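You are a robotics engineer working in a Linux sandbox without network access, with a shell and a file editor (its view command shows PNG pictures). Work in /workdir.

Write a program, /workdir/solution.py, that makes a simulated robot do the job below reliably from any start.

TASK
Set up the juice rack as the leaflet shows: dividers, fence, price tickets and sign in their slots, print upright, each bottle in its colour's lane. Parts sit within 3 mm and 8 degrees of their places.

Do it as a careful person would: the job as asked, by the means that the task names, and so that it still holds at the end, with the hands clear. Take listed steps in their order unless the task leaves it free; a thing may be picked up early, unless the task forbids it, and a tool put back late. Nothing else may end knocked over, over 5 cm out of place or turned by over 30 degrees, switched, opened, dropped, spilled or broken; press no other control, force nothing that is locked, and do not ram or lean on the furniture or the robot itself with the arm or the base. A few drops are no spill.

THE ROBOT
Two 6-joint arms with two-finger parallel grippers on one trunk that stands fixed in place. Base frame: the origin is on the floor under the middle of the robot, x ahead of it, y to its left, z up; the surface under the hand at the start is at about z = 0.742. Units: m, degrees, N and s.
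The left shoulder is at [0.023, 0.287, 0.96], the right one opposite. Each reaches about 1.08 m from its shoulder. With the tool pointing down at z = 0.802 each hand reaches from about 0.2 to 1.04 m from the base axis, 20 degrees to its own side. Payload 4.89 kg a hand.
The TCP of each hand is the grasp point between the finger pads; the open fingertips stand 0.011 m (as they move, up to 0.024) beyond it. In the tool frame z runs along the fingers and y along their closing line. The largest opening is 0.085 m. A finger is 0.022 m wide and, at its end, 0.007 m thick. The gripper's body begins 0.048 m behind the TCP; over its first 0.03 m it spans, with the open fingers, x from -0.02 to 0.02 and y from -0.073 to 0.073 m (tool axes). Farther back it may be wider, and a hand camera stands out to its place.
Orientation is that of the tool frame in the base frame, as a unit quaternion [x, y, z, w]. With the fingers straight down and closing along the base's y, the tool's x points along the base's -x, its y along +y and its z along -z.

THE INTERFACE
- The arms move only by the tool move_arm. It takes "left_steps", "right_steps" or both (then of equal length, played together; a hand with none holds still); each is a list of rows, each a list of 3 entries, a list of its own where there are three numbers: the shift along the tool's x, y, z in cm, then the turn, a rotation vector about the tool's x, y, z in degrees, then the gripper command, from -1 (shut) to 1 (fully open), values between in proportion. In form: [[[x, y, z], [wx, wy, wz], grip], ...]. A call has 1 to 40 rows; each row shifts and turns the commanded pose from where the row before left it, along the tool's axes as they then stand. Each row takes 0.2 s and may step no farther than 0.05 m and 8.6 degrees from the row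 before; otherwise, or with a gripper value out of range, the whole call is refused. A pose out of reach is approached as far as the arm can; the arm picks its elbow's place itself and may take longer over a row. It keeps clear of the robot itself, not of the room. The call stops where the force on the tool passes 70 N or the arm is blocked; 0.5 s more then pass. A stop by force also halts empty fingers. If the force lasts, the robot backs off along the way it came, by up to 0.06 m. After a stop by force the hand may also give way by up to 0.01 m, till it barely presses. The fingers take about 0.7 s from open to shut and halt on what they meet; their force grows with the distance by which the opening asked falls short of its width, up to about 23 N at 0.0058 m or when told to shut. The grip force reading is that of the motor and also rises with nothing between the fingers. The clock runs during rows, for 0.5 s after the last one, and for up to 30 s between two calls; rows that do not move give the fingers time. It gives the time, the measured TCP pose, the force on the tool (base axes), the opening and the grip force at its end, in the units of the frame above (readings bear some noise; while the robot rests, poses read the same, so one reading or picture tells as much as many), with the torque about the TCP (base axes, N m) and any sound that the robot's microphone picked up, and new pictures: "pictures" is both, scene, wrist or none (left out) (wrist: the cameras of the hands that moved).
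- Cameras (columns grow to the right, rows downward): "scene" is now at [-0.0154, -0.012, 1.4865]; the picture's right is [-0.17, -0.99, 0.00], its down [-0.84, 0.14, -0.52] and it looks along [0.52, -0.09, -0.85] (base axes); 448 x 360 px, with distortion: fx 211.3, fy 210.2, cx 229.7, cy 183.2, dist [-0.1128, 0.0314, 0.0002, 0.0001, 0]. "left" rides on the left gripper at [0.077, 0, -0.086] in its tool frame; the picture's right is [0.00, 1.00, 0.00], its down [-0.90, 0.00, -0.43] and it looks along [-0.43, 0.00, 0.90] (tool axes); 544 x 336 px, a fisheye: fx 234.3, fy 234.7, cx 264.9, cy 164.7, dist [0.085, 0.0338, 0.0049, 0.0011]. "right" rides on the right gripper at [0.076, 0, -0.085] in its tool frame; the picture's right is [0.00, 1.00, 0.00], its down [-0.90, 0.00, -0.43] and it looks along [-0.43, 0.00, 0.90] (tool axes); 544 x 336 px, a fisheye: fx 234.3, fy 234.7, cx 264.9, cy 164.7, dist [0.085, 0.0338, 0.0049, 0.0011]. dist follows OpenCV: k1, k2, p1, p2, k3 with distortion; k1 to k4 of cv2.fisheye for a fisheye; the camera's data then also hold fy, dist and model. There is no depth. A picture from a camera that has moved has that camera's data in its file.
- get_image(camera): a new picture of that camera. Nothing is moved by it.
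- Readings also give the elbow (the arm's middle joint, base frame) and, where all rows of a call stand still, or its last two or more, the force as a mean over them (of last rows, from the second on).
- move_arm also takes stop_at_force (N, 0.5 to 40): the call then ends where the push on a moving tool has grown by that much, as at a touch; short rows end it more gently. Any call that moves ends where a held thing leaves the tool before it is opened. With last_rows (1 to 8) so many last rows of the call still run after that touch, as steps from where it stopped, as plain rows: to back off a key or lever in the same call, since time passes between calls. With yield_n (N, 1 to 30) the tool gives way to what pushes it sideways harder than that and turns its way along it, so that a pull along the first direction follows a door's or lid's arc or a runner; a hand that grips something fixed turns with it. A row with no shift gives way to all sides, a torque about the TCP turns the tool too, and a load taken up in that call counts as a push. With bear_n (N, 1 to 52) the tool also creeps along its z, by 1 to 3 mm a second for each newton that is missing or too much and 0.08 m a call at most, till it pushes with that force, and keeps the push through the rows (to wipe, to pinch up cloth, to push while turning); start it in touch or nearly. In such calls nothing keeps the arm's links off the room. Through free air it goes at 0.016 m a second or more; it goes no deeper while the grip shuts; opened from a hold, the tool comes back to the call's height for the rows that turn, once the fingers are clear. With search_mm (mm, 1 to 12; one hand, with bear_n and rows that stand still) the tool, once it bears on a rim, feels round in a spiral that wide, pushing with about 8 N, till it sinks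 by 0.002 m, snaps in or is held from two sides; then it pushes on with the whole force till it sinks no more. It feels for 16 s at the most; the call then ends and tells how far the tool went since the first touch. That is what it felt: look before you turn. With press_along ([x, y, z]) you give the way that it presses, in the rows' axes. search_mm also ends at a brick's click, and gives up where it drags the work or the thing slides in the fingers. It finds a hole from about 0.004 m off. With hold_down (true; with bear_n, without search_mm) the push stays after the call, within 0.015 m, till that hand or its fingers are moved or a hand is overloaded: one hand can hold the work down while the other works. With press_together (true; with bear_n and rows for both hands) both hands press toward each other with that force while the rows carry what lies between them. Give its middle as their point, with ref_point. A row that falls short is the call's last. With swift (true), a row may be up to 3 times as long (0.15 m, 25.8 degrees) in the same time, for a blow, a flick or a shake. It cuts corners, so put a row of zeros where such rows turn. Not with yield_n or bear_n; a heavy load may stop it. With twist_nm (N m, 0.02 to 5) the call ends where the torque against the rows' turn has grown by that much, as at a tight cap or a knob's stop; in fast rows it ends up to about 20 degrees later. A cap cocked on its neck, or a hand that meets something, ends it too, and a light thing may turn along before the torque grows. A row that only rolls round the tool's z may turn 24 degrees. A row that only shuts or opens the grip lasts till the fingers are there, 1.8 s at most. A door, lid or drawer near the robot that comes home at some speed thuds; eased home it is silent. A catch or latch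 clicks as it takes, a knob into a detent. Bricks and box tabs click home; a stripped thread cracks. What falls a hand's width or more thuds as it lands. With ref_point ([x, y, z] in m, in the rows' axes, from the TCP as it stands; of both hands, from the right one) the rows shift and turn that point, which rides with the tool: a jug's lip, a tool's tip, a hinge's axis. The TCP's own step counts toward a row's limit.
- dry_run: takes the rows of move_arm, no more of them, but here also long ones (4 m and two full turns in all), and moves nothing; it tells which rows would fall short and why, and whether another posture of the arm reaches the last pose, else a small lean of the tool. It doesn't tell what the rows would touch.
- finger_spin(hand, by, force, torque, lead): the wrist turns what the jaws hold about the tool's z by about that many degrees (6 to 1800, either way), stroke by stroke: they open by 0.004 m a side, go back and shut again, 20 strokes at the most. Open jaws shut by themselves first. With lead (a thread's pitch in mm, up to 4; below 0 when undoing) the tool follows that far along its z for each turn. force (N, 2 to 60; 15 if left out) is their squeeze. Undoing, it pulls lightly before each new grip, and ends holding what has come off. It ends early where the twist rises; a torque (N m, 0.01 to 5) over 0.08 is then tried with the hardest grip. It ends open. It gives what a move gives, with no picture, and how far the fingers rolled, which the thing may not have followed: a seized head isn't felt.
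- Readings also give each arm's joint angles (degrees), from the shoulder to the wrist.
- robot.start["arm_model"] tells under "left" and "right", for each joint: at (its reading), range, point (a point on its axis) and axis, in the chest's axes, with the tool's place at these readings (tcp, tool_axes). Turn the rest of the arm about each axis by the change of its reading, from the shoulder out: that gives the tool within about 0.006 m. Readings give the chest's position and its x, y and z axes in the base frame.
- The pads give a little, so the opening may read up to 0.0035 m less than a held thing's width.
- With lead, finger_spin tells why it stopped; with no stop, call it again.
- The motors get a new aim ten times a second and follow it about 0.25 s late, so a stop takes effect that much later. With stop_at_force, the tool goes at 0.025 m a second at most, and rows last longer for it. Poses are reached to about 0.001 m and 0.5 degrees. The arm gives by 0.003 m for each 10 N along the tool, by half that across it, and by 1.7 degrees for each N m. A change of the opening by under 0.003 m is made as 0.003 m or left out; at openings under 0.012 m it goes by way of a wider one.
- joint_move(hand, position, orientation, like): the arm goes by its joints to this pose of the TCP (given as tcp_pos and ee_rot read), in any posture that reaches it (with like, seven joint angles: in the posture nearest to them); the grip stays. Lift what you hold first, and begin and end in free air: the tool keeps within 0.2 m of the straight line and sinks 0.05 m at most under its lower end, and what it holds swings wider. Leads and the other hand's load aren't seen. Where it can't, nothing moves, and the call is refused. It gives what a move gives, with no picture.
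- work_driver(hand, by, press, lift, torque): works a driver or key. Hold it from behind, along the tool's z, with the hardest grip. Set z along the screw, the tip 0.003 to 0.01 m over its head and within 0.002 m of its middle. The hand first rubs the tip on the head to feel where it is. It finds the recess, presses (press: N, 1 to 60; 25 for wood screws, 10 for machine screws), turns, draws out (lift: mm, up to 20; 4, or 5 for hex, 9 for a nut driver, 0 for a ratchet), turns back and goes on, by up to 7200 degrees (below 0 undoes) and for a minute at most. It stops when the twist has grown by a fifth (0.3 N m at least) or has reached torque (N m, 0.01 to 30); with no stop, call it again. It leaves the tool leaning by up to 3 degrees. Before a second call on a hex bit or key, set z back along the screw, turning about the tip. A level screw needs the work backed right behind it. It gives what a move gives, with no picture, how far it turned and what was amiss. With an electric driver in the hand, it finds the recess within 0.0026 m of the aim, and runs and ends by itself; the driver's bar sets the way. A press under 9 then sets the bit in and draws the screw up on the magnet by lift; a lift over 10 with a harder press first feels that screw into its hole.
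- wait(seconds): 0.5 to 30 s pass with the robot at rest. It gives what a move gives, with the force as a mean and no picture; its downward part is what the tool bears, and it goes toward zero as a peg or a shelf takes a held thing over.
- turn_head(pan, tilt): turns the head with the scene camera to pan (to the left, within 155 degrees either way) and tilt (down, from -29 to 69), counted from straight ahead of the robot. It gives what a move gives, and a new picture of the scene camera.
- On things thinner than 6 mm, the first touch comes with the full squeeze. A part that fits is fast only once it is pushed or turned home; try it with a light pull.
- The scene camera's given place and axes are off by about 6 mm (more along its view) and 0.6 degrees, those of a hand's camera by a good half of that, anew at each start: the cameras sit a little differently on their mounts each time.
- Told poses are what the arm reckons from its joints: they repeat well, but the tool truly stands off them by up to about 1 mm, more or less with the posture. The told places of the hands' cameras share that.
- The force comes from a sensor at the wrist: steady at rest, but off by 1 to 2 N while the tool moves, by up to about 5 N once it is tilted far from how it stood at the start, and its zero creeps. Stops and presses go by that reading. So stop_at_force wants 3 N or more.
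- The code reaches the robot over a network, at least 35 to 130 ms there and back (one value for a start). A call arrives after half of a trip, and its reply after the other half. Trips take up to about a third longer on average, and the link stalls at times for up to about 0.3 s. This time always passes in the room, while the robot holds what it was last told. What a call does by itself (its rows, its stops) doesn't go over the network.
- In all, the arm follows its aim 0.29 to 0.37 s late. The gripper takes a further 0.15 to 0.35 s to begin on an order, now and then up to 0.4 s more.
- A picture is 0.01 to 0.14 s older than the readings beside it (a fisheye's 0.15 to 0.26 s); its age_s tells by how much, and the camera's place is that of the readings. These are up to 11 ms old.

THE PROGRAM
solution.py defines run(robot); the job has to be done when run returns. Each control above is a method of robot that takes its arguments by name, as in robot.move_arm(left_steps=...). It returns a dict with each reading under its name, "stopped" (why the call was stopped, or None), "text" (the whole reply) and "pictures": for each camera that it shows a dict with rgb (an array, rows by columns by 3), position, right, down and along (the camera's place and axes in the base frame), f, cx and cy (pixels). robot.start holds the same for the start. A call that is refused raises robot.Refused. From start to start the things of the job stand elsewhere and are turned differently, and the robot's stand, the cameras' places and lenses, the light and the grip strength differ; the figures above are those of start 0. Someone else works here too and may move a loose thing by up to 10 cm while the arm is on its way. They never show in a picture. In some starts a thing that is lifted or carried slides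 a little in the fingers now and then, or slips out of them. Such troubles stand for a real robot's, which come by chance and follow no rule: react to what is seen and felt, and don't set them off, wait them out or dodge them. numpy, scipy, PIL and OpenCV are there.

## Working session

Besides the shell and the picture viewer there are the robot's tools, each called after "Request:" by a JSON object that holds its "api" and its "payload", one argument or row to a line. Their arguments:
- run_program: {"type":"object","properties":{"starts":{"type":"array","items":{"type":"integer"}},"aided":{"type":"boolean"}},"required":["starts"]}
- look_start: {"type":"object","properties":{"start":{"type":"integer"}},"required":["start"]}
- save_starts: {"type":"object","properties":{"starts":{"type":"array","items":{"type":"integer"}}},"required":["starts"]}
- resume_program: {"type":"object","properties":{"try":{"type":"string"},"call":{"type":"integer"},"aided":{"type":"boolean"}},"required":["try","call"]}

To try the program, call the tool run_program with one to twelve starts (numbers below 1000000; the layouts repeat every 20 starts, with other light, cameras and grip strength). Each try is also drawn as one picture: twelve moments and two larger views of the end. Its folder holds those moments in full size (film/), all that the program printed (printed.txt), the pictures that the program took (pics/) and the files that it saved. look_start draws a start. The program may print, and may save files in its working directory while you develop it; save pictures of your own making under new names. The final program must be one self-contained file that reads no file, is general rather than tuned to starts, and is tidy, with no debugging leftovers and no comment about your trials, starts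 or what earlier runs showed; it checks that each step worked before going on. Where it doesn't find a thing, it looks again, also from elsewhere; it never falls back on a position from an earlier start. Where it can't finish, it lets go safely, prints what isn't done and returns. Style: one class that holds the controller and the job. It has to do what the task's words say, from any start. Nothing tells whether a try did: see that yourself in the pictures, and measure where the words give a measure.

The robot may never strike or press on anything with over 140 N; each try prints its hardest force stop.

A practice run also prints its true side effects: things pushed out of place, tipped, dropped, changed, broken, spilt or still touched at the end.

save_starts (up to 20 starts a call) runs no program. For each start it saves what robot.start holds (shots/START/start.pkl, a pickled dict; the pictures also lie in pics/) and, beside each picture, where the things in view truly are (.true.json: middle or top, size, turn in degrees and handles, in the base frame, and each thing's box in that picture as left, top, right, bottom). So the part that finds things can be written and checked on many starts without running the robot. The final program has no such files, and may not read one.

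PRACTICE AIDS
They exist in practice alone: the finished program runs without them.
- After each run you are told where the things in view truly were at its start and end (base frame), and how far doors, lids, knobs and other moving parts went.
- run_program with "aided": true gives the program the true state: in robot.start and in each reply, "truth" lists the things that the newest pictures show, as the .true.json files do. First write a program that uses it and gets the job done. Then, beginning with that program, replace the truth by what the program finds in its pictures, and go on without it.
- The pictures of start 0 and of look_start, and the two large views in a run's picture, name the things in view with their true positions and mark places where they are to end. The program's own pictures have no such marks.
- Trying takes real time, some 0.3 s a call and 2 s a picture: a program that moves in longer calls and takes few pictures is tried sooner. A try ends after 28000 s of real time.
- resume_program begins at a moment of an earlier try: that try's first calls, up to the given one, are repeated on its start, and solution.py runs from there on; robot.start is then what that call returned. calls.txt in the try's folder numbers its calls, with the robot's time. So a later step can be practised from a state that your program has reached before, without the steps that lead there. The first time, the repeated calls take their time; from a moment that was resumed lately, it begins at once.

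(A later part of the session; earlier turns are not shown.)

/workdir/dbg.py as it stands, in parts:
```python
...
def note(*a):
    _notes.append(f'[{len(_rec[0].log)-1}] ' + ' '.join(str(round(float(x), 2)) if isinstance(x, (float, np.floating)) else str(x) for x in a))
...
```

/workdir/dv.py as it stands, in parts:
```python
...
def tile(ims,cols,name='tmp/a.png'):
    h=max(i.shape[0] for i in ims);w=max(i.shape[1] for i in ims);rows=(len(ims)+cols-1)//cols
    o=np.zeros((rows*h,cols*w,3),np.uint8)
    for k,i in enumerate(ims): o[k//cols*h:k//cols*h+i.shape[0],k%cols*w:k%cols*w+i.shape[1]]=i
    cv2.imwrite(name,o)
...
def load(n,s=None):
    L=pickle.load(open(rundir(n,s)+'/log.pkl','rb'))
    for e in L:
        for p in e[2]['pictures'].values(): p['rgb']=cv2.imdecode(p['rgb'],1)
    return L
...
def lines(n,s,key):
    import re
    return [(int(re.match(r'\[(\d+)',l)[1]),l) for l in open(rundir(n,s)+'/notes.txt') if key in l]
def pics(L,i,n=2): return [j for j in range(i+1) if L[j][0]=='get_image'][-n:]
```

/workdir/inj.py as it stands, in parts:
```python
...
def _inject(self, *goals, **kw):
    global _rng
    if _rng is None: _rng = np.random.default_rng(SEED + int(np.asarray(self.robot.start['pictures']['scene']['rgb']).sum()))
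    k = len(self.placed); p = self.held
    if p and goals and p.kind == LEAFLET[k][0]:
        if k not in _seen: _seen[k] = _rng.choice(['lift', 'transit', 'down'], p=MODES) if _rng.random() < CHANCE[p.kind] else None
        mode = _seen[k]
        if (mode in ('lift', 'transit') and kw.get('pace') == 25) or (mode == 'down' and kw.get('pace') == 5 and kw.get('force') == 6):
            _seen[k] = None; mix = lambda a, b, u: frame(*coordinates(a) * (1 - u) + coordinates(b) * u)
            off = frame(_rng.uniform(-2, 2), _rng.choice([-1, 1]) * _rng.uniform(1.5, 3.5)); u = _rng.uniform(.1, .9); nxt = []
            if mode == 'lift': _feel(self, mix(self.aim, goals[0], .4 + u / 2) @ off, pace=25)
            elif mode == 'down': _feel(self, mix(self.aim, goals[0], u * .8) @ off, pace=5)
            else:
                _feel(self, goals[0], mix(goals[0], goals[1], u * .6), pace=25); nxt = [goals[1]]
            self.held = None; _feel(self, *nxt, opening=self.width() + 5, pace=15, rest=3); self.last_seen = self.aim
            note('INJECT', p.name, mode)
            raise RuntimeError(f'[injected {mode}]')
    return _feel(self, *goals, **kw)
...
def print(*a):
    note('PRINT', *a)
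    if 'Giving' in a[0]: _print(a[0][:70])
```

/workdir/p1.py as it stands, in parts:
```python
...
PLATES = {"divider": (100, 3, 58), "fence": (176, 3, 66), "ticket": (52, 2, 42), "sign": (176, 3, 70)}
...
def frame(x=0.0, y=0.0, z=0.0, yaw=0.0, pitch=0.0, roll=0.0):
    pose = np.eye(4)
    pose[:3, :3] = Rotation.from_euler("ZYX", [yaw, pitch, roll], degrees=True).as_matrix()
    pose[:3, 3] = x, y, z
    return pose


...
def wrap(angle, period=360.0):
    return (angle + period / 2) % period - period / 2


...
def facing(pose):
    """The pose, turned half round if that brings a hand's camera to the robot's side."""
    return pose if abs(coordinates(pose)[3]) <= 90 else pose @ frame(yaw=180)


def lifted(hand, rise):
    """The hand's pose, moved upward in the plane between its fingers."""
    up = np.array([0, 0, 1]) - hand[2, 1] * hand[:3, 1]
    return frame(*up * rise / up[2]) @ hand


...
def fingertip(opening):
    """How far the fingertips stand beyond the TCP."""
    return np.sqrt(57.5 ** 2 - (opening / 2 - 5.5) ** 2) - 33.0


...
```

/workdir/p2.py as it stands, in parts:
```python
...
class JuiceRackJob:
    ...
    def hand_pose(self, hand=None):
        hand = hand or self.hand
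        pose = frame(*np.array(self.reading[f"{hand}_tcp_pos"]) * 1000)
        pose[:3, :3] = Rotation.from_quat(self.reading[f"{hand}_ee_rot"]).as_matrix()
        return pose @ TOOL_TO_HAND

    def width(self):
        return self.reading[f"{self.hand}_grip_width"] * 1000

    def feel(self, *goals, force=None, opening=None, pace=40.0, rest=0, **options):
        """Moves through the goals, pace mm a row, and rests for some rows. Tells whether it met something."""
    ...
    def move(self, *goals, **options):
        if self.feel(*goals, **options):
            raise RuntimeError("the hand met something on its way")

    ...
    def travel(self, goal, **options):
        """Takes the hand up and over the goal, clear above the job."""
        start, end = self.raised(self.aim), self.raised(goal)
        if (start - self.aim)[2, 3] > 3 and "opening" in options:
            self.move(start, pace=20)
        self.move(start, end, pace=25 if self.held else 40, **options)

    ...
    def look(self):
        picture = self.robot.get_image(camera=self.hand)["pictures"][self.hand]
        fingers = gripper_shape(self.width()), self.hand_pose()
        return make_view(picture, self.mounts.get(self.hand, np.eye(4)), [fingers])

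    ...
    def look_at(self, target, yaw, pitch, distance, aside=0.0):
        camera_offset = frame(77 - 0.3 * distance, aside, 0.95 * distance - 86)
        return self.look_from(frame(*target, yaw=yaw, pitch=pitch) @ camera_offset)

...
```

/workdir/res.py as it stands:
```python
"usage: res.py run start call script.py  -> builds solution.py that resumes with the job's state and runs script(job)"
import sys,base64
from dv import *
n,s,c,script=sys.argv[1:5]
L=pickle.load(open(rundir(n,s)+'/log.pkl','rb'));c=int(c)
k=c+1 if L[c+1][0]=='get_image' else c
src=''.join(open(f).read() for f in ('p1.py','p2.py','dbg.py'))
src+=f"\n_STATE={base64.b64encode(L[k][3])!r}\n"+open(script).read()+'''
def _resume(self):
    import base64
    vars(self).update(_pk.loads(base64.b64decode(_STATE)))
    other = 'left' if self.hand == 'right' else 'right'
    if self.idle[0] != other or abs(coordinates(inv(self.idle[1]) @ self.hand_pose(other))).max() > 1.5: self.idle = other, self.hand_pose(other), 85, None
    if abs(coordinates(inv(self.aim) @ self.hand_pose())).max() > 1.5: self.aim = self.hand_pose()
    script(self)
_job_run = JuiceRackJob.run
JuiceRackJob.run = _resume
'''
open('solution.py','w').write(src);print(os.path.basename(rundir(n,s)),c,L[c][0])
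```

```bash
cd /workdir; cat > st.py <<'E'
"usage: st.py run start [from [to]] -> story of troubles"
import sys,re,glob
n=int(sys.argv[1]);S=sys.argv[2].split(',');a=int(sys.argv[3]) if len(sys.argv)>3 else 0;b=int(sys.argv[4]) if len(sys.argv)>4 else 9999
for s in S:
    print('==',s);cur=''
    for l in open(glob.glob(f'runs/{n:03d}_start{s}')[0]+'/notes.txt'):
        m=re.match(r'\[(\d+)\] +(\w+)',l)
        if not m or not a<=int(m[1])<=b: continue
        k=m[2];t=re.sub(r'-?\d+\.\d*',lambda x:str(round(float(x[0]))),re.sub(r' \[[01]\.\d+, [01]\.\d+\]$','',l.strip()[m.end():]));t=re.sub(r'\s+',' ',t).replace('[ ','[').replace(' ]',']').replace('TRUE','T')
        if k=='seek': cur+=' seek'+t[t.index(']')+1:]
        elif k=='recover': cur+=' g'+t
        elif k=='slide': cur+=' slide'+t[:t.index(']')+1]
        elif k in('slid','raised','offer'): cur+=f' {k} '+(t[t.index('T ')+2:] if 'T ' in t else '')
        elif k=='pinch': cur+=' pinch z'+t.split('[')[1].split()[2]
        elif k=='PRINT': print(m[1]+cur,'|',t[:52].replace(' the','').replace('injected','INJ'));cur=''
        elif k=='check' and ' True ' in t and cur: print(m[1]+cur,'| OK');cur=''
E
python st.py 22 0,3,4,14
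```

```text
== 0
43 |  divider: [INJ down]
69 seek [412 -11 760 85 0 90] T [-1 0 1] 90 g 0 0 slide [16 -1 0] slid [-1 0 0] 90 |  divider: divider had to be slid into open f
97 seek [427 -13 760 85 0 90] T [-1 0 1] 90 g 2 0 |  divider: views of rack disagree
125 seek [427 -13 760 85 0 90] T [-1 0 1] 90 g 1 0 |  divider: views of rack disagree
149 seek [427 -13 760 85 0 90] T [-1 0 1] 90 g 0 0 slide [1 7 0] slid [-2 0 0] 90 |  divider: divider had to be slid into open f
188 seek [428 -6 760 85 0 90] T [0 0 1] 90 g 2 0 pinch z2 |  divider: fingers missed divider
215 seek [429 -6 760 85 0 90] T [0 0 1] 90 g 1 0 pinch z1 |  divider: hand met something on its way
239 seek [432 -6 760 86 0 90] T [0 0 1] 90 g 0 0 slide [-1 7 0] slid [-2 0 1] 90 |  divider: divider had to be slid into open f
266 seek [430 -1 760 86 0 90] T [0 0 1] 90 g 2 0 pinch z1 |  divider: hand met something on its way
266 |  Giving up: divider could not be put in its plac
== 3
22 |  divider: [INJ lift]
55 seek [509 69 758 -177 -1 57] T [0 0 0] 57 g 0 1 raised [-6 39 -21] 76 |  divider: divider had to be stood up first
79 seek [524 57 760 -13 4 104] T [1 0 -1] 76 g 0 0 slide [71 -16 0] slid [-52 0 3] 90 |  divider: divider had to be slid into open f
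110 seek [543 49 758 -13 4 102] T [0 1 -1] 78 g 2 0 |  divider: hand met something on its way
137 seek [543 49 758 -13 3 102] T [0 1 0] 78 g 1 0 pinch z1 |  divider: hand met something on its way
161 seek [543 47 758 -14 4 101] T [0 0 0] 78 g 0 0 slide [36 -9 0] slid [-34 0 -1] 90 |  divider: divider had to be slid into open f
195 seek [546 47 758 -15 4 101] T [1 0 -1] 79 g 2 0 pinch z1 offer [14 -30 -2] 126 |  divider: fingers missed divider
222 seek [547 44 757 -15 4 101] T [0 0 -1] 79 g 1 0 pinch z2 |  divider: hand met something on its way
246 seek [546 42 758 -15 3 101] T [1 0 0] 79 g 0 0 slide [18 -5 0] slid [-17 0 -1] 90 |  divider: divider had to be slid into open f
246 |  Giving up: divider could not be put in its plac
== 4
22 |  divider: [INJ lift]
58 seek [623 143 756 178 0 56] T [0 0 0] 56 g 0 1 raised [0 1 0] 6 |  divider: divider had to be stood up first
95 |  divider: [INJ transit]
115 seek [749 106 744 -89 0 90] T [-1 0 0] 90 g 0 0 |  divider: divider lies where fingers cannot 
133 seek [749 106 744 -89 0 90] T [-1 0 0] 90 g 0 0 |  divider: divider lies where fingers cannot 
151 seek [749 106 744 -89 0 90] T [-1 0 0] 90 g 0 0 |  divider: divider lies where fingers cannot 
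169 seek [749 106 744 -89 0 90] T [-1 0 0] 90 g 0 0 |  divider: divider lies where fingers cannot 
189 seek [749 106 744 -89 0 90] T [-1 0 0] 90 g 0 0 |  divider: divider lies where fingers cannot 
207 seek [749 106 744 -89 0 90] T [-1 0 0] 90 g 0 0 |  divider: divider lies where fingers cannot 
225 seek [749 106 744 -89 0 90] T [-1 0 0] 90 g 0 0 |  divider: divider lies where fingers cannot 
243 seek [749 106 744 -89 0 90] T [-1 0 0] 90 g 0 0 |  divider: divider lies where fingers cannot 
243 |  Giving up: divider could not be put in its plac
== 14
22 |  divider: [INJ lift]
58 seek [522 115 757 179 0 56] T [0 0 0] 56 g 0 1 raised [0 2 0] 6 |  divider: divider had to be stood up first
95 |  divider: [INJ transit]
112 |  divider: fingers missed divider
128 |  divider: fingers missed divider
144 |  divider: fingers missed divider
160 |  divider: fingers missed divider
178 |  divider: fingers missed divider
194 |  divider: fingers missed divider
210 |  divider: fingers missed divider
226 |  divider: fingers missed divider
226 |  Giving up: divider could not be put in its plac
```

```bash
cd /workdir && python st.py 22 5,7,9,11 | cut -c1-135 | awk '{k=$0; sub(/^[0-9]+/,"",k); if(k!=p) print; p=k}'
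```

```text
== 5
60 |  fence: [INJ lift]
136 |  pink bottle: pink bottle left fingers
245 |  pink ticket: [INJ lift]
261 |  pink ticket: hand met something on its way
277 |  pink ticket: fingers missed pink ticket
385 |  Giving up: pink ticket could not be put in its 
== 7
60 |  fence: [INJ lift]
87 seek [495 195 755 178 0 24] T [1 -1 1] 24 |  fence: fence left fingers
118 seek seek [493 195 760 177 -1 49] T [0 0 0] 45 g 0 1 |  fence: fingers missed sign
140 seek [495 194 757 178 0 52] T [1 0 0] 47 g 0 1 |  fence: hand met something on its way
162 seek [495 194 757 178 0 51] T [0 0 0] 47 g 0 1 |  fence: hand met something on its way
186 seek [494 194 757 178 0 50] T [0 -1 0] 47 g 0 1 |  fence: hand met something on its way
220 seek [494 194 758 178 0 49] T [0 -2 0] 47 g 0 1 raised [0 0 0] 6 |  fence: fence had to be stood up first
250 |  fence: it is not seen sitting in its place
398 |  green ticket: it is not seen sitting in its place
416 |  green ticket: green ticket left fingers
440 seek [399 -75 759 94 0 90] T [0 0 -1] 90 g 0 0 slide [-27 5 0] slid [-6 -4 19] 54 |  green ticket: green ticket had to be slid into
461 seek [385 -74 743 92 -1 64] T [1 0 -1] 64 g 1 0 |  green ticket: hand met something on its way
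485 seek [385 -74 743 92 -1 63] T [1 -1 -1] 64 g 0 0 slide [-9 5 0] slid [-4 -4 7] 64 |  green ticket: green ticket had to be slid into
533 seek [385 -74 744 92 -1 64] T [1 -1 -1] 64 g 1 0 pinch z-4 offer [0 4 -2] 46 |  green ticket: it is not seen sitting in its place
546 |  green ticket: green ticket is not where it was
582 |  yellow ticket: [INJ lift]
611 seek [376 245 759 -2 0 90] T [0 0 0] 90 g 2 0 pinch z0 |  yellow ticket: hand met something on its way
638 seek [378 244 759 -2 0 90] T [-1 0 -1] 90 g 1 0 pinch z0 |  yellow ticket: fingers missed yellow ticket
662 seek [331 244 759 6 0 90] T [-1 0 0] 90 g 0 0 slide [7 1 0] slid [0 0 0] 90 |  yellow ticket: yellow ticket had to be slid int
689 seek [339 244 759 6 0 90] T [-1 0 -1] 90 g 2 0 pinch z0 |  yellow ticket: hand met something on its way
718 seek [341 244 759 6 0 90] T [-1 0 0] 90 g 1 0 pinch z0 |  yellow ticket: hand met something on its way
742 seek [341 245 759 5 0 90] T [0 0 0] 90 g 0 0 slide [7 1 0] slid [-1 0 -1] 90 |  yellow ticket: yellow ticket had to be slid int
769 seek [348 245 759 5 0 90] T [-1 0 -1] 90 g 2 0 pinch z0 |  yellow ticket: hand met something on its way
796 seek [352 246 759 5 0 90] T [0 0 0] 90 g 1 0 pinch z0 |  yellow ticket: hand met something on its way
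796 |  Giving up: yellow ticket could not be put in it
== 9
22 |  divider: [INJ lift]
55 seek [507 25 756 -180 0 55] T [0 0 0] 56 g 0 1 raised [0 2 0] 6 |  divider: divider had to be stood up first
77 |  divider: slot's end was not felt
100 |  divider: [INJ transit]
123 seek [416 47 760 21 0 90] T [0 0 0] 90 g 0 0 slide [-12 5 0] slid [2 0 1] 90 |  divider: divider had to be slid into open f
179 seek [406 51 760 21 0 90] T [0 0 0] 90 g 1 0 pinch z-1 offer [0 -2 0] 135 | OK
297 |  green ticket: [INJ lift]
309 |  green ticket: arm fell short
374 |  Giving up: green ticket could not be put in its
== 11
43 |  divider: [INJ down]
77 seek seek seek |  divider: no divider is in sight
114 seek [539 10 754 -83 7 4] T [0 1 -1] 8 | OK
121 |  fence: [INJ transit]
155 seek seek seek |  fence: no fence is in sight
294 seek seek [350 326 761 0 0 82] T [100 1 170] 0 g 2 0 |  fence: views of rack disagree
329 seek seek seek |  fence: no fence is in sight
397 |  Giving up: fence could not be put in its place.
```

```bash
cd /workdir && (sed -n '/^\[60[5-9]\]\|^\[61[01]\]\|^\[63[1-8]\]/p' runs/022_start7/notes.txt; echo;  sed -n '/^\[18[0-8]\]\|^\[21[0-5]\]/p' runs/022_start0/notes.txt; echo; sed -n '/^\[30[0-9]\]/p' runs/022_start9/notes.txt; grep calib runs/022_start{0,11}/notes.txt -h; sed -n '/^\[10[0-9]\]\|^\[11[0-2]\]/p' runs/022_start14/notes.txt | grep 'divider\|width' ;sed -n '/^\[25[0-9]\]/p' runs/022_start5/notes.txt | grep 'ticket\|width') | sed 's/the force on the tool changed.*/force/' | cut -c1-150
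```

```text
[606] STOP stopped in row 13 (left hand): force
[606]   pinch True [ 0.29 -0.31 -0.28 -0.13  0.08 -0.08] [1.2, 0.5, -0.9]
[607]   width 48.0 2.0 [1.1, 0.8, 5.7]
[608] STOP stopped in row 4 (left hand): the held thing left the tool; the commanded pose is now the measured one
[610] STOP stopped in row 36 (left hand): force
[611] PRINT yellow ticket: the hand met something on its way
[633] STOP stopped in row 13 (left hand): force
[633]   pinch True [ 0.32 -0.48 -0.34 -0.04 -0.   -0.11] [1.6, 0.7, -0.1]
[634]   width 40.0 2.4 [1.9, 0.5, 3.5]
[635]   width 40.0 0.1 TRUE [ -0.2 -18.9  -1. ] 90 [0.758, 0.76]
[637] STOP stopped in row 37 (left hand): force
[638] PRINT yellow ticket: the fingers missed the yellow ticket

[183] STOP stopped in row 12 (left hand): force
[183]   pinch True [-0.04 -0.55  2.07 -0.23 -0.08 -0.08] [0.7, 0.4, 0.1]
[184]   width 55.5 1.6 [0.1, 0.8, 2.3]
[185]   width 54.9 0.0 TRUE [ -0.6 -19.6   1.4] 90 [0.758, 0.761]
[187] STOP stopped in row 37 (left hand): force
[188] PRINT divider: the fingers missed the divider
[210] STOP stopped in row 13 (left hand): force
[210]   pinch True [-0.53 -0.42  0.77  0.09  0.01  0.16] [0.6, 0.3, 0.7]
[211]   width 55.5 3.0 [-0.1, 0.1, 4.0]
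[212] STOP stopped in row 3 (left hand): the held thing left the tool; the commanded pose is now the measured one
[214] STOP stopped in row 37 (left hand): force
[215] PRINT divider: the hand met something on its way

[300] survey rack [447.05 -66.4  737.2  -89.65   0.     0.  ] 0.22 0.4
[302] survey rack [ 450.3  -116.3   741.89  -86.77    0.      0.  ] 0.84 0.87
[306] holder [419.39  71.15 741.88  -0.2    0.     0.  ] 0.74
[306]    sign [-0.43 -0.65  0.   -0.02  0.   -0.49] 0.8 0.64 None
[306]    ticket [ 0.08  0.19 -0.02  0.04  0.   -0.41] 0.82 0.75 pink
[306]    ticket [-3.51 -0.04  5.26 -0.87 12.09 -4.59] 0.56 0.48 green
[306]    ticket [ 0.05 -1.12  0.04  0.02  0.   -1.36] 0.88 0.83 yellow
[308]    track rack [0.05 0.15 0.01 0.03] 0.86 0.89
[309] TEXT left hand out of reach, approached as far as the arm can: row 5 (row 5: the arm would meet the other arm; short by 0.028 m and 0.0 degrees)
[309] PRINT green ticket: the arm fell short
[11] calib left [0.79, 0.85, 0.86, 0.86] [ 3.26 -2.89 -2.79 -0.07  0.19  0.07] [496.88 -21.39 742.04  -6.39   0.     0.  ] 0.79
[97] calib right [0.66, 0.39, 0.3, 0.28] [-0.02  2.02 -6.96 -0.02  0.36  0.62] [495.59 -21.07 741.94  -6.16   0.     0.  ] 0.13
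[125] calib right [0.51, 0.3, 0.33, 0.23] [-0.19 -3.15 -7.33 -0.03  0.54 -0.37] [495.4  -20.62 741.97  -6.21   0.     0.  ] 0.12
[179] calib right [0.57, 0.29, 0.31, 0.71] [ 1.61 -1.6  -9.56  0.17  0.08 -0.16] [496.84 -21.6  741.87  -6.41   0.     0.  ] 0.61
[11] calib left [0.48, 0.36, 0.59, 0.64] [ 1.24  0.87  8.56 -0.2  -0.28  0.22] [ 509.43   -0.77  742.1  -173.67    0.      0.  ] 0.45
[294] calib right [0.11, 0.67, 0.68, 0.7] [ 4.58  1.6  -2.95 -0.12 -0.25 -0.12] [ 510.2    -0.64  741.93 -173.55    0.      0.  ] 0.1
[103]    divider [-4.21 -0.09  5.18 -0.38  5.64 -4.39] 0.54 0.53 None
[103]    divider [-1.16  0.32  9.99 -0.09 -0.03 -4.68] 0.35 0.27 None
[107] divider grip 6.0 [ 0.   -4.15 60.08  0.    0.    4.39] 18.36
[109] divider seen [ 0.28 -0.25 -0.    0.03  0.   -0.19] 0.38 0.0 None
[111]    width 0.0
[112] PRINT divider: the fingers missed the divider
[254]    ticket [ 0.15 -1.21  0.08  0.02  0.   -4.76] 0.57 0.49 pink
[254]    ticket [ 1.38 -0.11 10.01  0.03 -0.01  0.83] 0.54 0.33 None
[254]    ticket [ 0.24 -0.08  2.72 -0.44  6.05 -8.48] 0.47 0.16 None
[258] pink ticket grip 3.24 [ 5.9  -0.6  51.19  0.28 20.    0.81] 5.36
```

```bash
cd /workdir && python - <<'E'
from dv import *
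L=load(17,32);ims=[]
for i,box in ((51,(120,200,200,290)),(51,(330,200,410,290)),(41,(225,180,305,270))):
    im=L[i][2]['pictures']['left']['rgb'][box[1]:box[3],box[0]:box[2],::-1]
    ims.append(cv2.resize((255*(im/255.)**.55).astype(np.uint8),None,fx=5,fy=5,interpolation=cv2.INTER_CUBIC)[::-1,::-1])
tile(ims,3)
E
cat > tmp/r2.py <<'E'
def script(self):
    def tr():
        t=[t for t in self.reading['truth'] if 'yellow price' in t['name']][0]
        return t
    self.look_at(np.array([324,190,760.]),0,0,200)
    note(tr())
    for sq,press,pitch,axis in ((1.5,1,0,0),(3,4,0,0),(1.5,4,0,0),(3,1,15,0),(1.5,1,15,0),(3,3,30,0),(1.5,1,0,1),(1.5,4,0,1),(3,4,0,1),(2,2,15,1)):
        t=tr();c=np.array(t['centre'])*1000;yaw=wrap([v for k,v in t.items() if 'yaw' in k or 'turn' in k][0],180)
        w=(52,42)[axis]
        hand=facing(frame(c[0],c[1],758,yaw+(90,0)[axis]))@frame(z=11*np.sin(np.radians(pitch)),pitch=pitch)@frame(z=fingertip(w+6))
        self.travel(hand,opening=w+6,rest=2) if self.aim[2,3]>850 else self.move(lifted(hand,45),opening=w+6,rest=2)
        self.feel(lifted(hand,8),pace=5,force=6)
        self.feel(lifted(hand,-4),pace=1,force=3.5)
        z0=(self.hand_pose()-hand)[2,3];f0=self.reading['left_ft_force'][2]
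        self.feel(lifted(self.aim,1.2-press),opening=w-sq,rest=5,force=40)
        a=(self.width(),self.reading['left_grasp_force'],self.reading['left_ft_force'][2]-f0,(self.hand_pose()-hand)[2,3])
        self.feel(lifted(hand,12),pace=3,force=30,rest=2)
        b=(self.width(),self.reading['left_grasp_force'])
        self.look()
        note('TEST',sq,press,pitch,w,'touch',z0,np.array(a),np.array(b),tr()['foot_top_z'])
        self.feel(lifted(hand,3),pace=3,force=5);self.feel(opening=w+8,force=40);self.move(lifted(hand,45));self.look();self.move()
E
python res.py 16 2 93 tmp/r2.py
```

```text
016_start2 93 get_image
```

View /workdir/tmp/a.png

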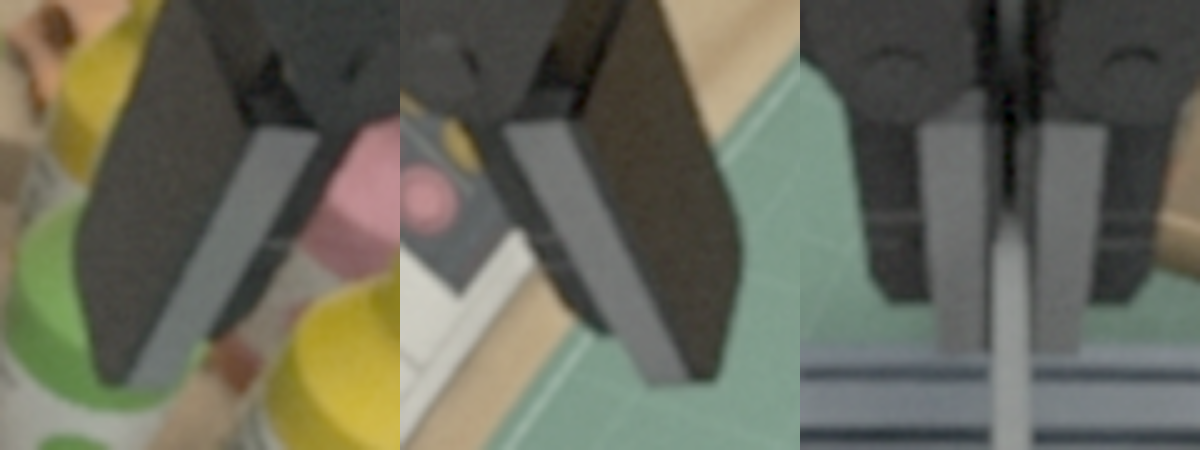

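Request:
{"api": "resume_program", "payload": {
  "try": "016_start2",
  "call": 93,
  "aided": true
}}

```text
start 2: the program ran to its end; ended at 337 s after 112 calls; force stops 0; side effects: none; picture: runs/023_start2/film.png
truly, at the start (base frame, m): grey juice rack middle [0.539, -0.025, 0.804], turned 100.0 degrees; red sign middle [0.469, 0.215, 0.781], turned 0.0 degrees; clear fence middle [0.469, 0.17, 0.779], turned 0.0 degrees; white divider middle [0.507, 0.125, 0.775], turned 0.0 degrees; white divider middle [0.394, 0.125, 0.775], turned 0.0 degrees; pink price ticket middle [0.304, 0.125, 0.767], turned 0.0 degrees; yellow price ticket middle [0.324, 0.215, 0.767], turned 0.0 degrees; green price ticket middle [0.324, 0.17, 0.767], turned 0.0 degrees; pink juice bottle middle [0.476, -0.184, 0.803], turned -107.0 degrees; pink juice bottle middle [0.35, -0.251, 0.803], turned -98.0 degrees; yellow juice bottle middle [0.413, -0.251, 0.803], turned -90.0 degrees; yellow juice bottle middle [0.35, -0.185, 0.803], turned -64.0 degrees; green juice bottle middle [0.476, -0.25, 0.803], turned -73.0 degrees; green juice bottle middle [0.413, -0.185, 0.803], turned -81.0 degrees; orange t-shirt middle [0.631, -0.43, 0.762], its own corners (two of the hem, then the upper outer ends) [[0.58, -0.453, 0.743], [0.635, -0.424, 0.742], [0.663, -0.492, 0.741], [0.587, -0.315, 0.741]], the middle of its top edge [0.676, -0.395, 0.742], 22% lying open; rack leaflet middle [0.775, -0.038, 0.873], turned -90.0 degrees
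truly, at the end (base frame, m): grey juice rack middle [0.539, -0.025, 0.804], turned 100.0 degrees; red sign middle [0.474, 0.215, 0.781], turned 0.0 degrees; clear fence middle [0.474, 0.169, 0.779], turned 0.0 degrees; white divider middle [0.512, 0.096, 0.756], turned 10.0 degrees; white divider middle [0.461, 0.011, 0.868], turned 5.0 degrees; pink price ticket middle [0.307, 0.125, 0.767], turned 0.0 degrees; yellow price ticket middle [0.328, 0.195, 0.759], turned 0.0 degrees; green price ticket middle [0.389, 0.143, 0.779], turned -18.0 degrees; pink juice bottle middle [0.476, -0.184, 0.803], turned -107.0 degrees; pink juice bottle middle [0.35, -0.251, 0.803], turned -98.0 degrees; yellow juice bottle middle [0.413, -0.251, 0.803], turned -90.0 degrees; yellow juice bottle middle [0.35, -0.185, 0.803], turned -64.0 degrees; green juice bottle middle [0.476, -0.25, 0.803], turned -73.0 degrees; green juice bottle middle [0.413, -0.185, 0.803], turned -81.0 degrees; grey parts holder middle [0.423, 0.17, 0.75], turned -90.0 degrees; blue towel middle [0.335, 0.355, 0.767], its own corners [[0.417, 0.388, 0.768], [0.342, 0.334, 0.752], [0.387, 0.268, 0.756], [0.307, 0.432, 0.748]], 21% lying open
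real 232
```

```bash
cd /workdir && grep -v STOP runs/023_start2/notes.txt | cut -c1-330
```

```text
[2] {'name': 'yellow price ticket', 'centre': [0.322, 0.189, 0.759], 'size': [0.052, 0.002, 0.042], 'yaw': -1.0, 'tilt': 90, 'foot_top_z': [0.758, 0.76]}
[8] TEST 1.5 1 0 52 touch -0.18 [50.3   1.2   5.7   2.32] [50.3  0.1] [0.758, 0.76]
[19] TEST 3 4 0 52 touch 0.02 [50.3   3.6  10.5   1.12] [49.2  0. ] [0.758, 0.76]
[30] TEST 1.5 4 0 52 touch 5.92 [50.3   0.1  -0.9   2.92] [50.3  0. ] [0.758, 0.76]
[41] TEST 3 1 15 52 touch 0.04 [52.1   6.1   2.9   1.14] [52.1  6.2] [0.768, 0.77]
[52] TEST 1.5 1 15 52 touch -0.06 [52.1   4.    2.9   1.04] [52.1  3.7] [0.768, 0.77]
[63] TEST 3 3 30 52 touch 12.33 [49.2   0.   -0.3  10.63] [49.2  0.1] [0.758, 0.76]
[74] TEST 1.5 1 0 42 touch -0.34 [41.2   2.    2.4   0.76] [40.5  0.1] [0.758, 0.76]
[85] TEST 1.5 4 0 42 touch -0.14 [42.    3.5  11.5   0.56] [40.5  0.1] [0.758, 0.76]
[96] TEST 3 4 0 42 touch -0.14 [40.9   4.    7.7   1.06] [35.5  0.1] [0.758, 0.76]
[107] TEST 2 2 15 42 touch -0.16 [42.    5.1   2.9   0.64] [42.  4.] [0.767, 0.77]
```

```bash
cd /workdir && cat > tmp/r2.py <<'E'
def script(self):
    def tr(): return min([t for t in self.reading['truth'] if NAME in t['name']],key=lambda t:t['centre'][2])
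    self.held=None;self.look_at(np.array(AT),0,0,200);self.move()
    l,th,h=PLATES[KIND]
    for sq,pitch,axis,x in TESTS:
        t=tr();c=np.array(t['centre'])*1000;yaw=wrap(t['yaw'],180)
        w=(l,h)[axis]
        hand=facing(frame(c[0],c[1],758,yaw+(90,0)[axis])@frame(x,0,11*np.sin(np.radians(abs(pitch))),pitch=pitch)@frame(z=fingertip(w+6)))
        self.travel(hand,opening=w+6,rest=2) if self.aim[2,3]>850 else self.move(lifted(hand,16),opening=w+6,rest=2)
        self.feel(lifted(hand,8),pace=5,force=6)
        self.feel(lifted(hand,-4),pace=1,force=3.5)
        z0=(self.hand_pose()-hand)[2,3];f0=self.reading['left_ft_force'][2]
        self.feel(lifted(self.aim,.2),opening=w-sq,rest=5,force=40)
        a=(self.width()-w,self.reading['left_grasp_force'],self.reading['left_ft_force'][2]-f0)
        self.feel(lifted(hand,14),pace=5,force=30,rest=8)
        b=(self.width()-w,self.reading['left_grasp_force'])
        note('TEST',sq,pitch,w,x,'touch',z0,np.array(a),np.array(b),tr()['foot_top_z'])
        self.feel(lifted(hand,2),pace=3,force=5);self.feel(opening=w+6,force=40);self.feel(lifted(hand,16),force=30)
E
cp tmp/r2.py tmp/r3.py; echo "NAME='yellow price';KIND='ticket';AT=[324,190,760.];TESTS=[(s,p,a,13*a*np.sign(p)) for a in (0,1) for p in (5,-10,15,-20) for s in (2,3.5)]" >> tmp/r3.py;  python res.py 16 2 93 tmp/r3.py
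```

```text
016_start2 93 get_image
```

Request:
{"api": "resume_program", "payload": {
  "try": "016_start2",
  "call": 93,
  "aided": true
}}

```text
start 2: the program ran to its end; ended at 419 s after 131 calls; force stops 0; side effects: none; picture: runs/024_start2/film.png
truly, at the start (base frame, m): grey juice rack middle [0.539, -0.025, 0.804], turned 100.0 degrees; red sign middle [0.469, 0.215, 0.781], turned 0.0 degrees; clear fence middle [0.469, 0.17, 0.779], turned 0.0 degrees; white divider middle [0.507, 0.125, 0.775], turned 0.0 degrees; white divider middle [0.394, 0.125, 0.775], turned 0.0 degrees; pink price ticket middle [0.304, 0.125, 0.767], turned 0.0 degrees; yellow price ticket middle [0.324, 0.215, 0.767], turned 0.0 degrees; green price ticket middle [0.324, 0.17, 0.767], turned 0.0 degrees; pink juice bottle middle [0.476, -0.184, 0.803], turned -107.0 degrees; pink juice bottle middle [0.35, -0.251, 0.803], turned -98.0 degrees; yellow juice bottle middle [0.413, -0.251, 0.803], turned -90.0 degrees; yellow juice bottle middle [0.35, -0.185, 0.803], turned -64.0 degrees; green juice bottle middle [0.476, -0.25, 0.803], turned -73.0 degrees; green juice bottle middle [0.413, -0.185, 0.803], turned -81.0 degrees; orange t-shirt middle [0.631, -0.43, 0.762], its own corners (two of the hem, then the upper outer ends) [[0.58, -0.453, 0.743], [0.635, -0.424, 0.742], [0.663, -0.492, 0.741], [0.587, -0.315, 0.741]], the middle of its top edge [0.676, -0.395, 0.742], 22% lying open; rack leaflet middle [0.775, -0.038, 0.873], turned -90.0 degrees
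truly, at the end (base frame, m): grey juice rack middle [0.539, -0.025, 0.804], turned 100.0 degrees; red sign middle [0.473, 0.215, 0.781], turned 0.0 degrees; clear fence middle [0.473, 0.169, 0.779], turned 0.0 degrees; white divider middle [0.512, 0.096, 0.756], turned 10.0 degrees; white divider middle [0.461, 0.011, 0.868], turned 5.0 degrees; pink price ticket middle [0.307, 0.124, 0.767], turned 0.0 degrees; yellow price ticket middle [0.324, 0.194, 0.759], turned 0.0 degrees; green price ticket middle [0.388, 0.142, 0.779], turned -18.0 degrees; pink juice bottle middle [0.476, -0.184, 0.803], turned -107.0 degrees; pink juice bottle middle [0.35, -0.251, 0.803], turned -98.0 degrees; yellow juice bottle middle [0.413, -0.251, 0.803], turned -90.0 degrees; yellow juice bottle middle [0.35, -0.185, 0.803], turned -64.0 degrees; green juice bottle middle [0.476, -0.25, 0.803], turned -73.0 degrees; green juice bottle middle [0.413, -0.185, 0.803], turned -81.0 degrees; grey parts holder middle [0.422, 0.169, 0.75], turned -90.0 degrees; blue towel middle [0.335, 0.355, 0.767], its own corners [[0.417, 0.388, 0.768], [0.342, 0.334, 0.752], [0.387, 0.268, 0.756], [0.307, 0.432, 0.748]], 21% lying open
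real 236
```

```bash
cd /workdir && grep -v STOP runs/024_start2/notes.txt | cut -c1-330; cp tmp/r2.py tmp/r3.py; echo "NAME='fence';KIND='fence';AT=[480,140,760.];TESTS=[(s,p,1,34*(np.sign(p) or 1)) for p in (0,5,-10,15,-20) for s in (2,3,4.5)]" >> tmp/r3.py; sed -i 's/np.array(AT)/np.r_[self.aim[:2,3],760]/' tmp/r3.py; python res.py 13 17 57 tmp/r3.py
```

```text
[8] TEST 2 5 52 0 touch -0.36 [-1.3  0.9  4.3] [-1.7  0.1] [0.758, 0.76]
[16] TEST 3.5 5 52 0 touch -0.16 [-2.8  2.4  8.3] [-3.5  0.1] [0.758, 0.76]
[24] TEST 2 -10 52 0 touch 0.71 [0.1 3.1 0.3] [0.1 3.2] [0.771, 0.773]
[32] TEST 3.5 -10 52 0 touch 6.91 [-3.5  0.1 -0.5] [-3.5  0. ] [0.758, 0.76]
[40] TEST 2 15 52 0 touch -0.16 [0.1 4.3 4.1] [0.1 4.1] [0.77, 0.772]
[48] TEST 3.5 15 52 0 touch 1.54 [-0.9  5.7  0.1] [-0.9  5.1] [0.77, 0.772]
[56] TEST 2 -20 52 0 touch -0.07 [0.1 5.3 3.4] [0.1 5.4] [0.77, 0.772]
[64] TEST 3.5 -20 52 0 touch -0.27 [0.1 9.1 2.4] [0.1 9.4] [0.77, 0.772]
[72] TEST 2 5 42 13 touch -0.22 [-1.1  2.2  2.6] [0.  4.5] [0.77, 0.772]
[80] TEST 3.5 5 42 13 touch -0.22 [-1.9  5.6  6.6] [-3.6  0.1] [0.758, 0.76]
[88] TEST 2 -10 42 -13 touch -0.43 [0.  3.2 2.9] [0.  2.8] [0.77, 0.772]
[96] TEST 3.5 -10 42 -13 touch -0.13 [0.  8.8 2.7] [0.  8.8] [0.77, 0.773]
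[104] TEST 2 15 42 13 touch -0.26 [0.  4.3 2. ] [0.  4.2] [0.771, 0.773]
[112] TEST 3.5 15 42 13 touch -0.36 [0.  8.8 3.2] [0.  9.3] [0.77, 0.772]
[120] TEST 2 -20 42 -13 touch -0.21 [0.  4.5 2.6] [0.  4.8] [0.771, 0.773]
[128] TEST 3.5 -20 42 -13 touch 3.09 [-3.6  0.1  0.2] [-3.6  0.1] [0.758, 0.76]
013_start17 57 move_arm
```

Request:
{"api": "resume_program", "payload": {
  "try": "013_start17",
  "call": 57,
  "aided": true
}}

```text
start 17: the program ran to its end; ended at 374 s after 123 calls; force stops 0; side effects: none; picture: runs/025_start17/film.png
truly, at the start (base frame, m): grey juice rack middle [0.578, -0.078, 0.804], turned 146.0 degrees; red sign middle [0.519, 0.165, 0.781], turned 0.0 degrees; clear fence middle [0.519, 0.12, 0.779], turned 0.0 degrees; white divider middle [0.557, 0.075, 0.775], turned 0.0 degrees; white divider middle [0.444, 0.075, 0.775], turned 0.0 degrees; pink price ticket middle [0.354, 0.075, 0.767], turned 0.0 degrees; yellow price ticket middle [0.374, 0.165, 0.767], turned 0.0 degrees; green price ticket middle [0.374, 0.12, 0.767], turned 0.0 degrees; pink juice bottle middle [0.532, -0.247, 0.803], turned -107.0 degrees; pink juice bottle middle [0.406, -0.313, 0.803], turned -98.0 degrees; yellow juice bottle middle [0.469, -0.313, 0.803], turned -90.0 degrees; yellow juice bottle middle [0.406, -0.247, 0.803], turned -64.0 degrees; green juice bottle middle [0.532, -0.313, 0.803], turned -73.0 degrees; green juice bottle middle [0.469, -0.247, 0.803], turned -81.0 degrees; silver foot middle [0.564, 0.245, 0.761], turned 90.0 degrees; grey parts holder middle [0.469, 0.12, 0.75], turned -90.0 degrees
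truly, at the end (base frame, m): grey juice rack middle [0.578, -0.078, 0.804], turned 146.0 degrees; red sign middle [0.519, 0.165, 0.781], turned 0.0 degrees; clear fence middle [0.518, 0.088, 0.759], turned 0.0 degrees; white divider middle [0.548, -0.069, 0.776], turned 56.0 degrees; white divider middle [0.598, -0.102, 0.776], turned 56.0 degrees; pink price ticket middle [0.354, 0.075, 0.767], turned 0.0 degrees; yellow price ticket middle [0.374, 0.165, 0.767], turned 0.0 degrees; green price ticket middle [0.374, 0.12, 0.767], turned 0.0 degrees; pink juice bottle middle [0.532, -0.247, 0.803], turned -107.0 degrees; pink juice bottle middle [0.406, -0.313, 0.803], turned -98.0 degrees; yellow juice bottle middle [0.469, -0.313, 0.803], turned -90.0 degrees; yellow juice bottle middle [0.406, -0.247, 0.803], turned -64.0 degrees; green juice bottle middle [0.532, -0.313, 0.803], turned -73.0 degrees; green juice bottle middle [0.469, -0.247, 0.803], turned -81.0 degrees; grey parts holder middle [0.469, 0.12, 0.75], turned -90.0 degrees; silver foot middle [0.564, 0.245, 0.761], turned 90.0 degrees
real 273
```

```bash
cd /workdir && grep -v STOP runs/025_start17/notes.txt | cut -c1-330
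```

```text
[8] TEST 2 0 66 34 touch -0.54 [0.  3.5 3.1] [0.  2.7] [0.766, 0.774]
[16] TEST 3 0 66 34 touch -0.44 [0.  6.1 3.9] [0.  5.7] [0.769, 0.773]
[24] TEST 4.5 0 66 34 touch -0.74 [0.  8.2 3.4] [0.  7.6] [0.769, 0.772]
[32] TEST 2 5 66 34 touch -0.44 [0.  2.5 2.4] [0.  2.4] [0.763, 0.775]
[40] TEST 3 5 66 34 touch -0.54 [0.  5.6 3.6] [0.  5.6] [0.768, 0.772]
[48] TEST 4.5 5 66 34 touch -0.74 [0.  8.6 3.9] [0.  7.9] [0.768, 0.773]
[56] TEST 2 -10 66 -34 touch -0.72 [0.  3.  3.4] [0.  2.6] [0.758, 0.777]
[64] TEST 3 -10 66 -34 touch -0.42 [0.  6.  2.3] [0.  5.8] [0.768, 0.772]
[72] TEST 4.5 -10 66 -34 touch -0.32 [0.  8.4 4.8] [0. 8.] [0.769, 0.773]
[80] TEST 2 15 66 34 touch -0.45 [0.  3.  3.9] [0.  3.1] [0.758, 0.776]
[88] TEST 3 15 66 34 touch -0.35 [0.  6.4 3.8] [0.  5.7] [0.769, 0.773]
[96] TEST 4.5 15 66 34 touch -0.45 [0.  8.1 4.2] [0.  7.9] [0.769, 0.773]
[104] TEST 2 -20 66 -34 touch -0.56 [0.  3.1 3. ] [0.  2.4] [0.758, 0.776]
[112] TEST 3 -20 66 -34 touch -0.16 [0.  6.  2.1] [0.  6.5] [0.769, 0.772]
[120] TEST 4.5 -20 66 -34 touch -0.46 [0.  8.4 4.8] [0.  7.8] [0.769, 0.773]
```

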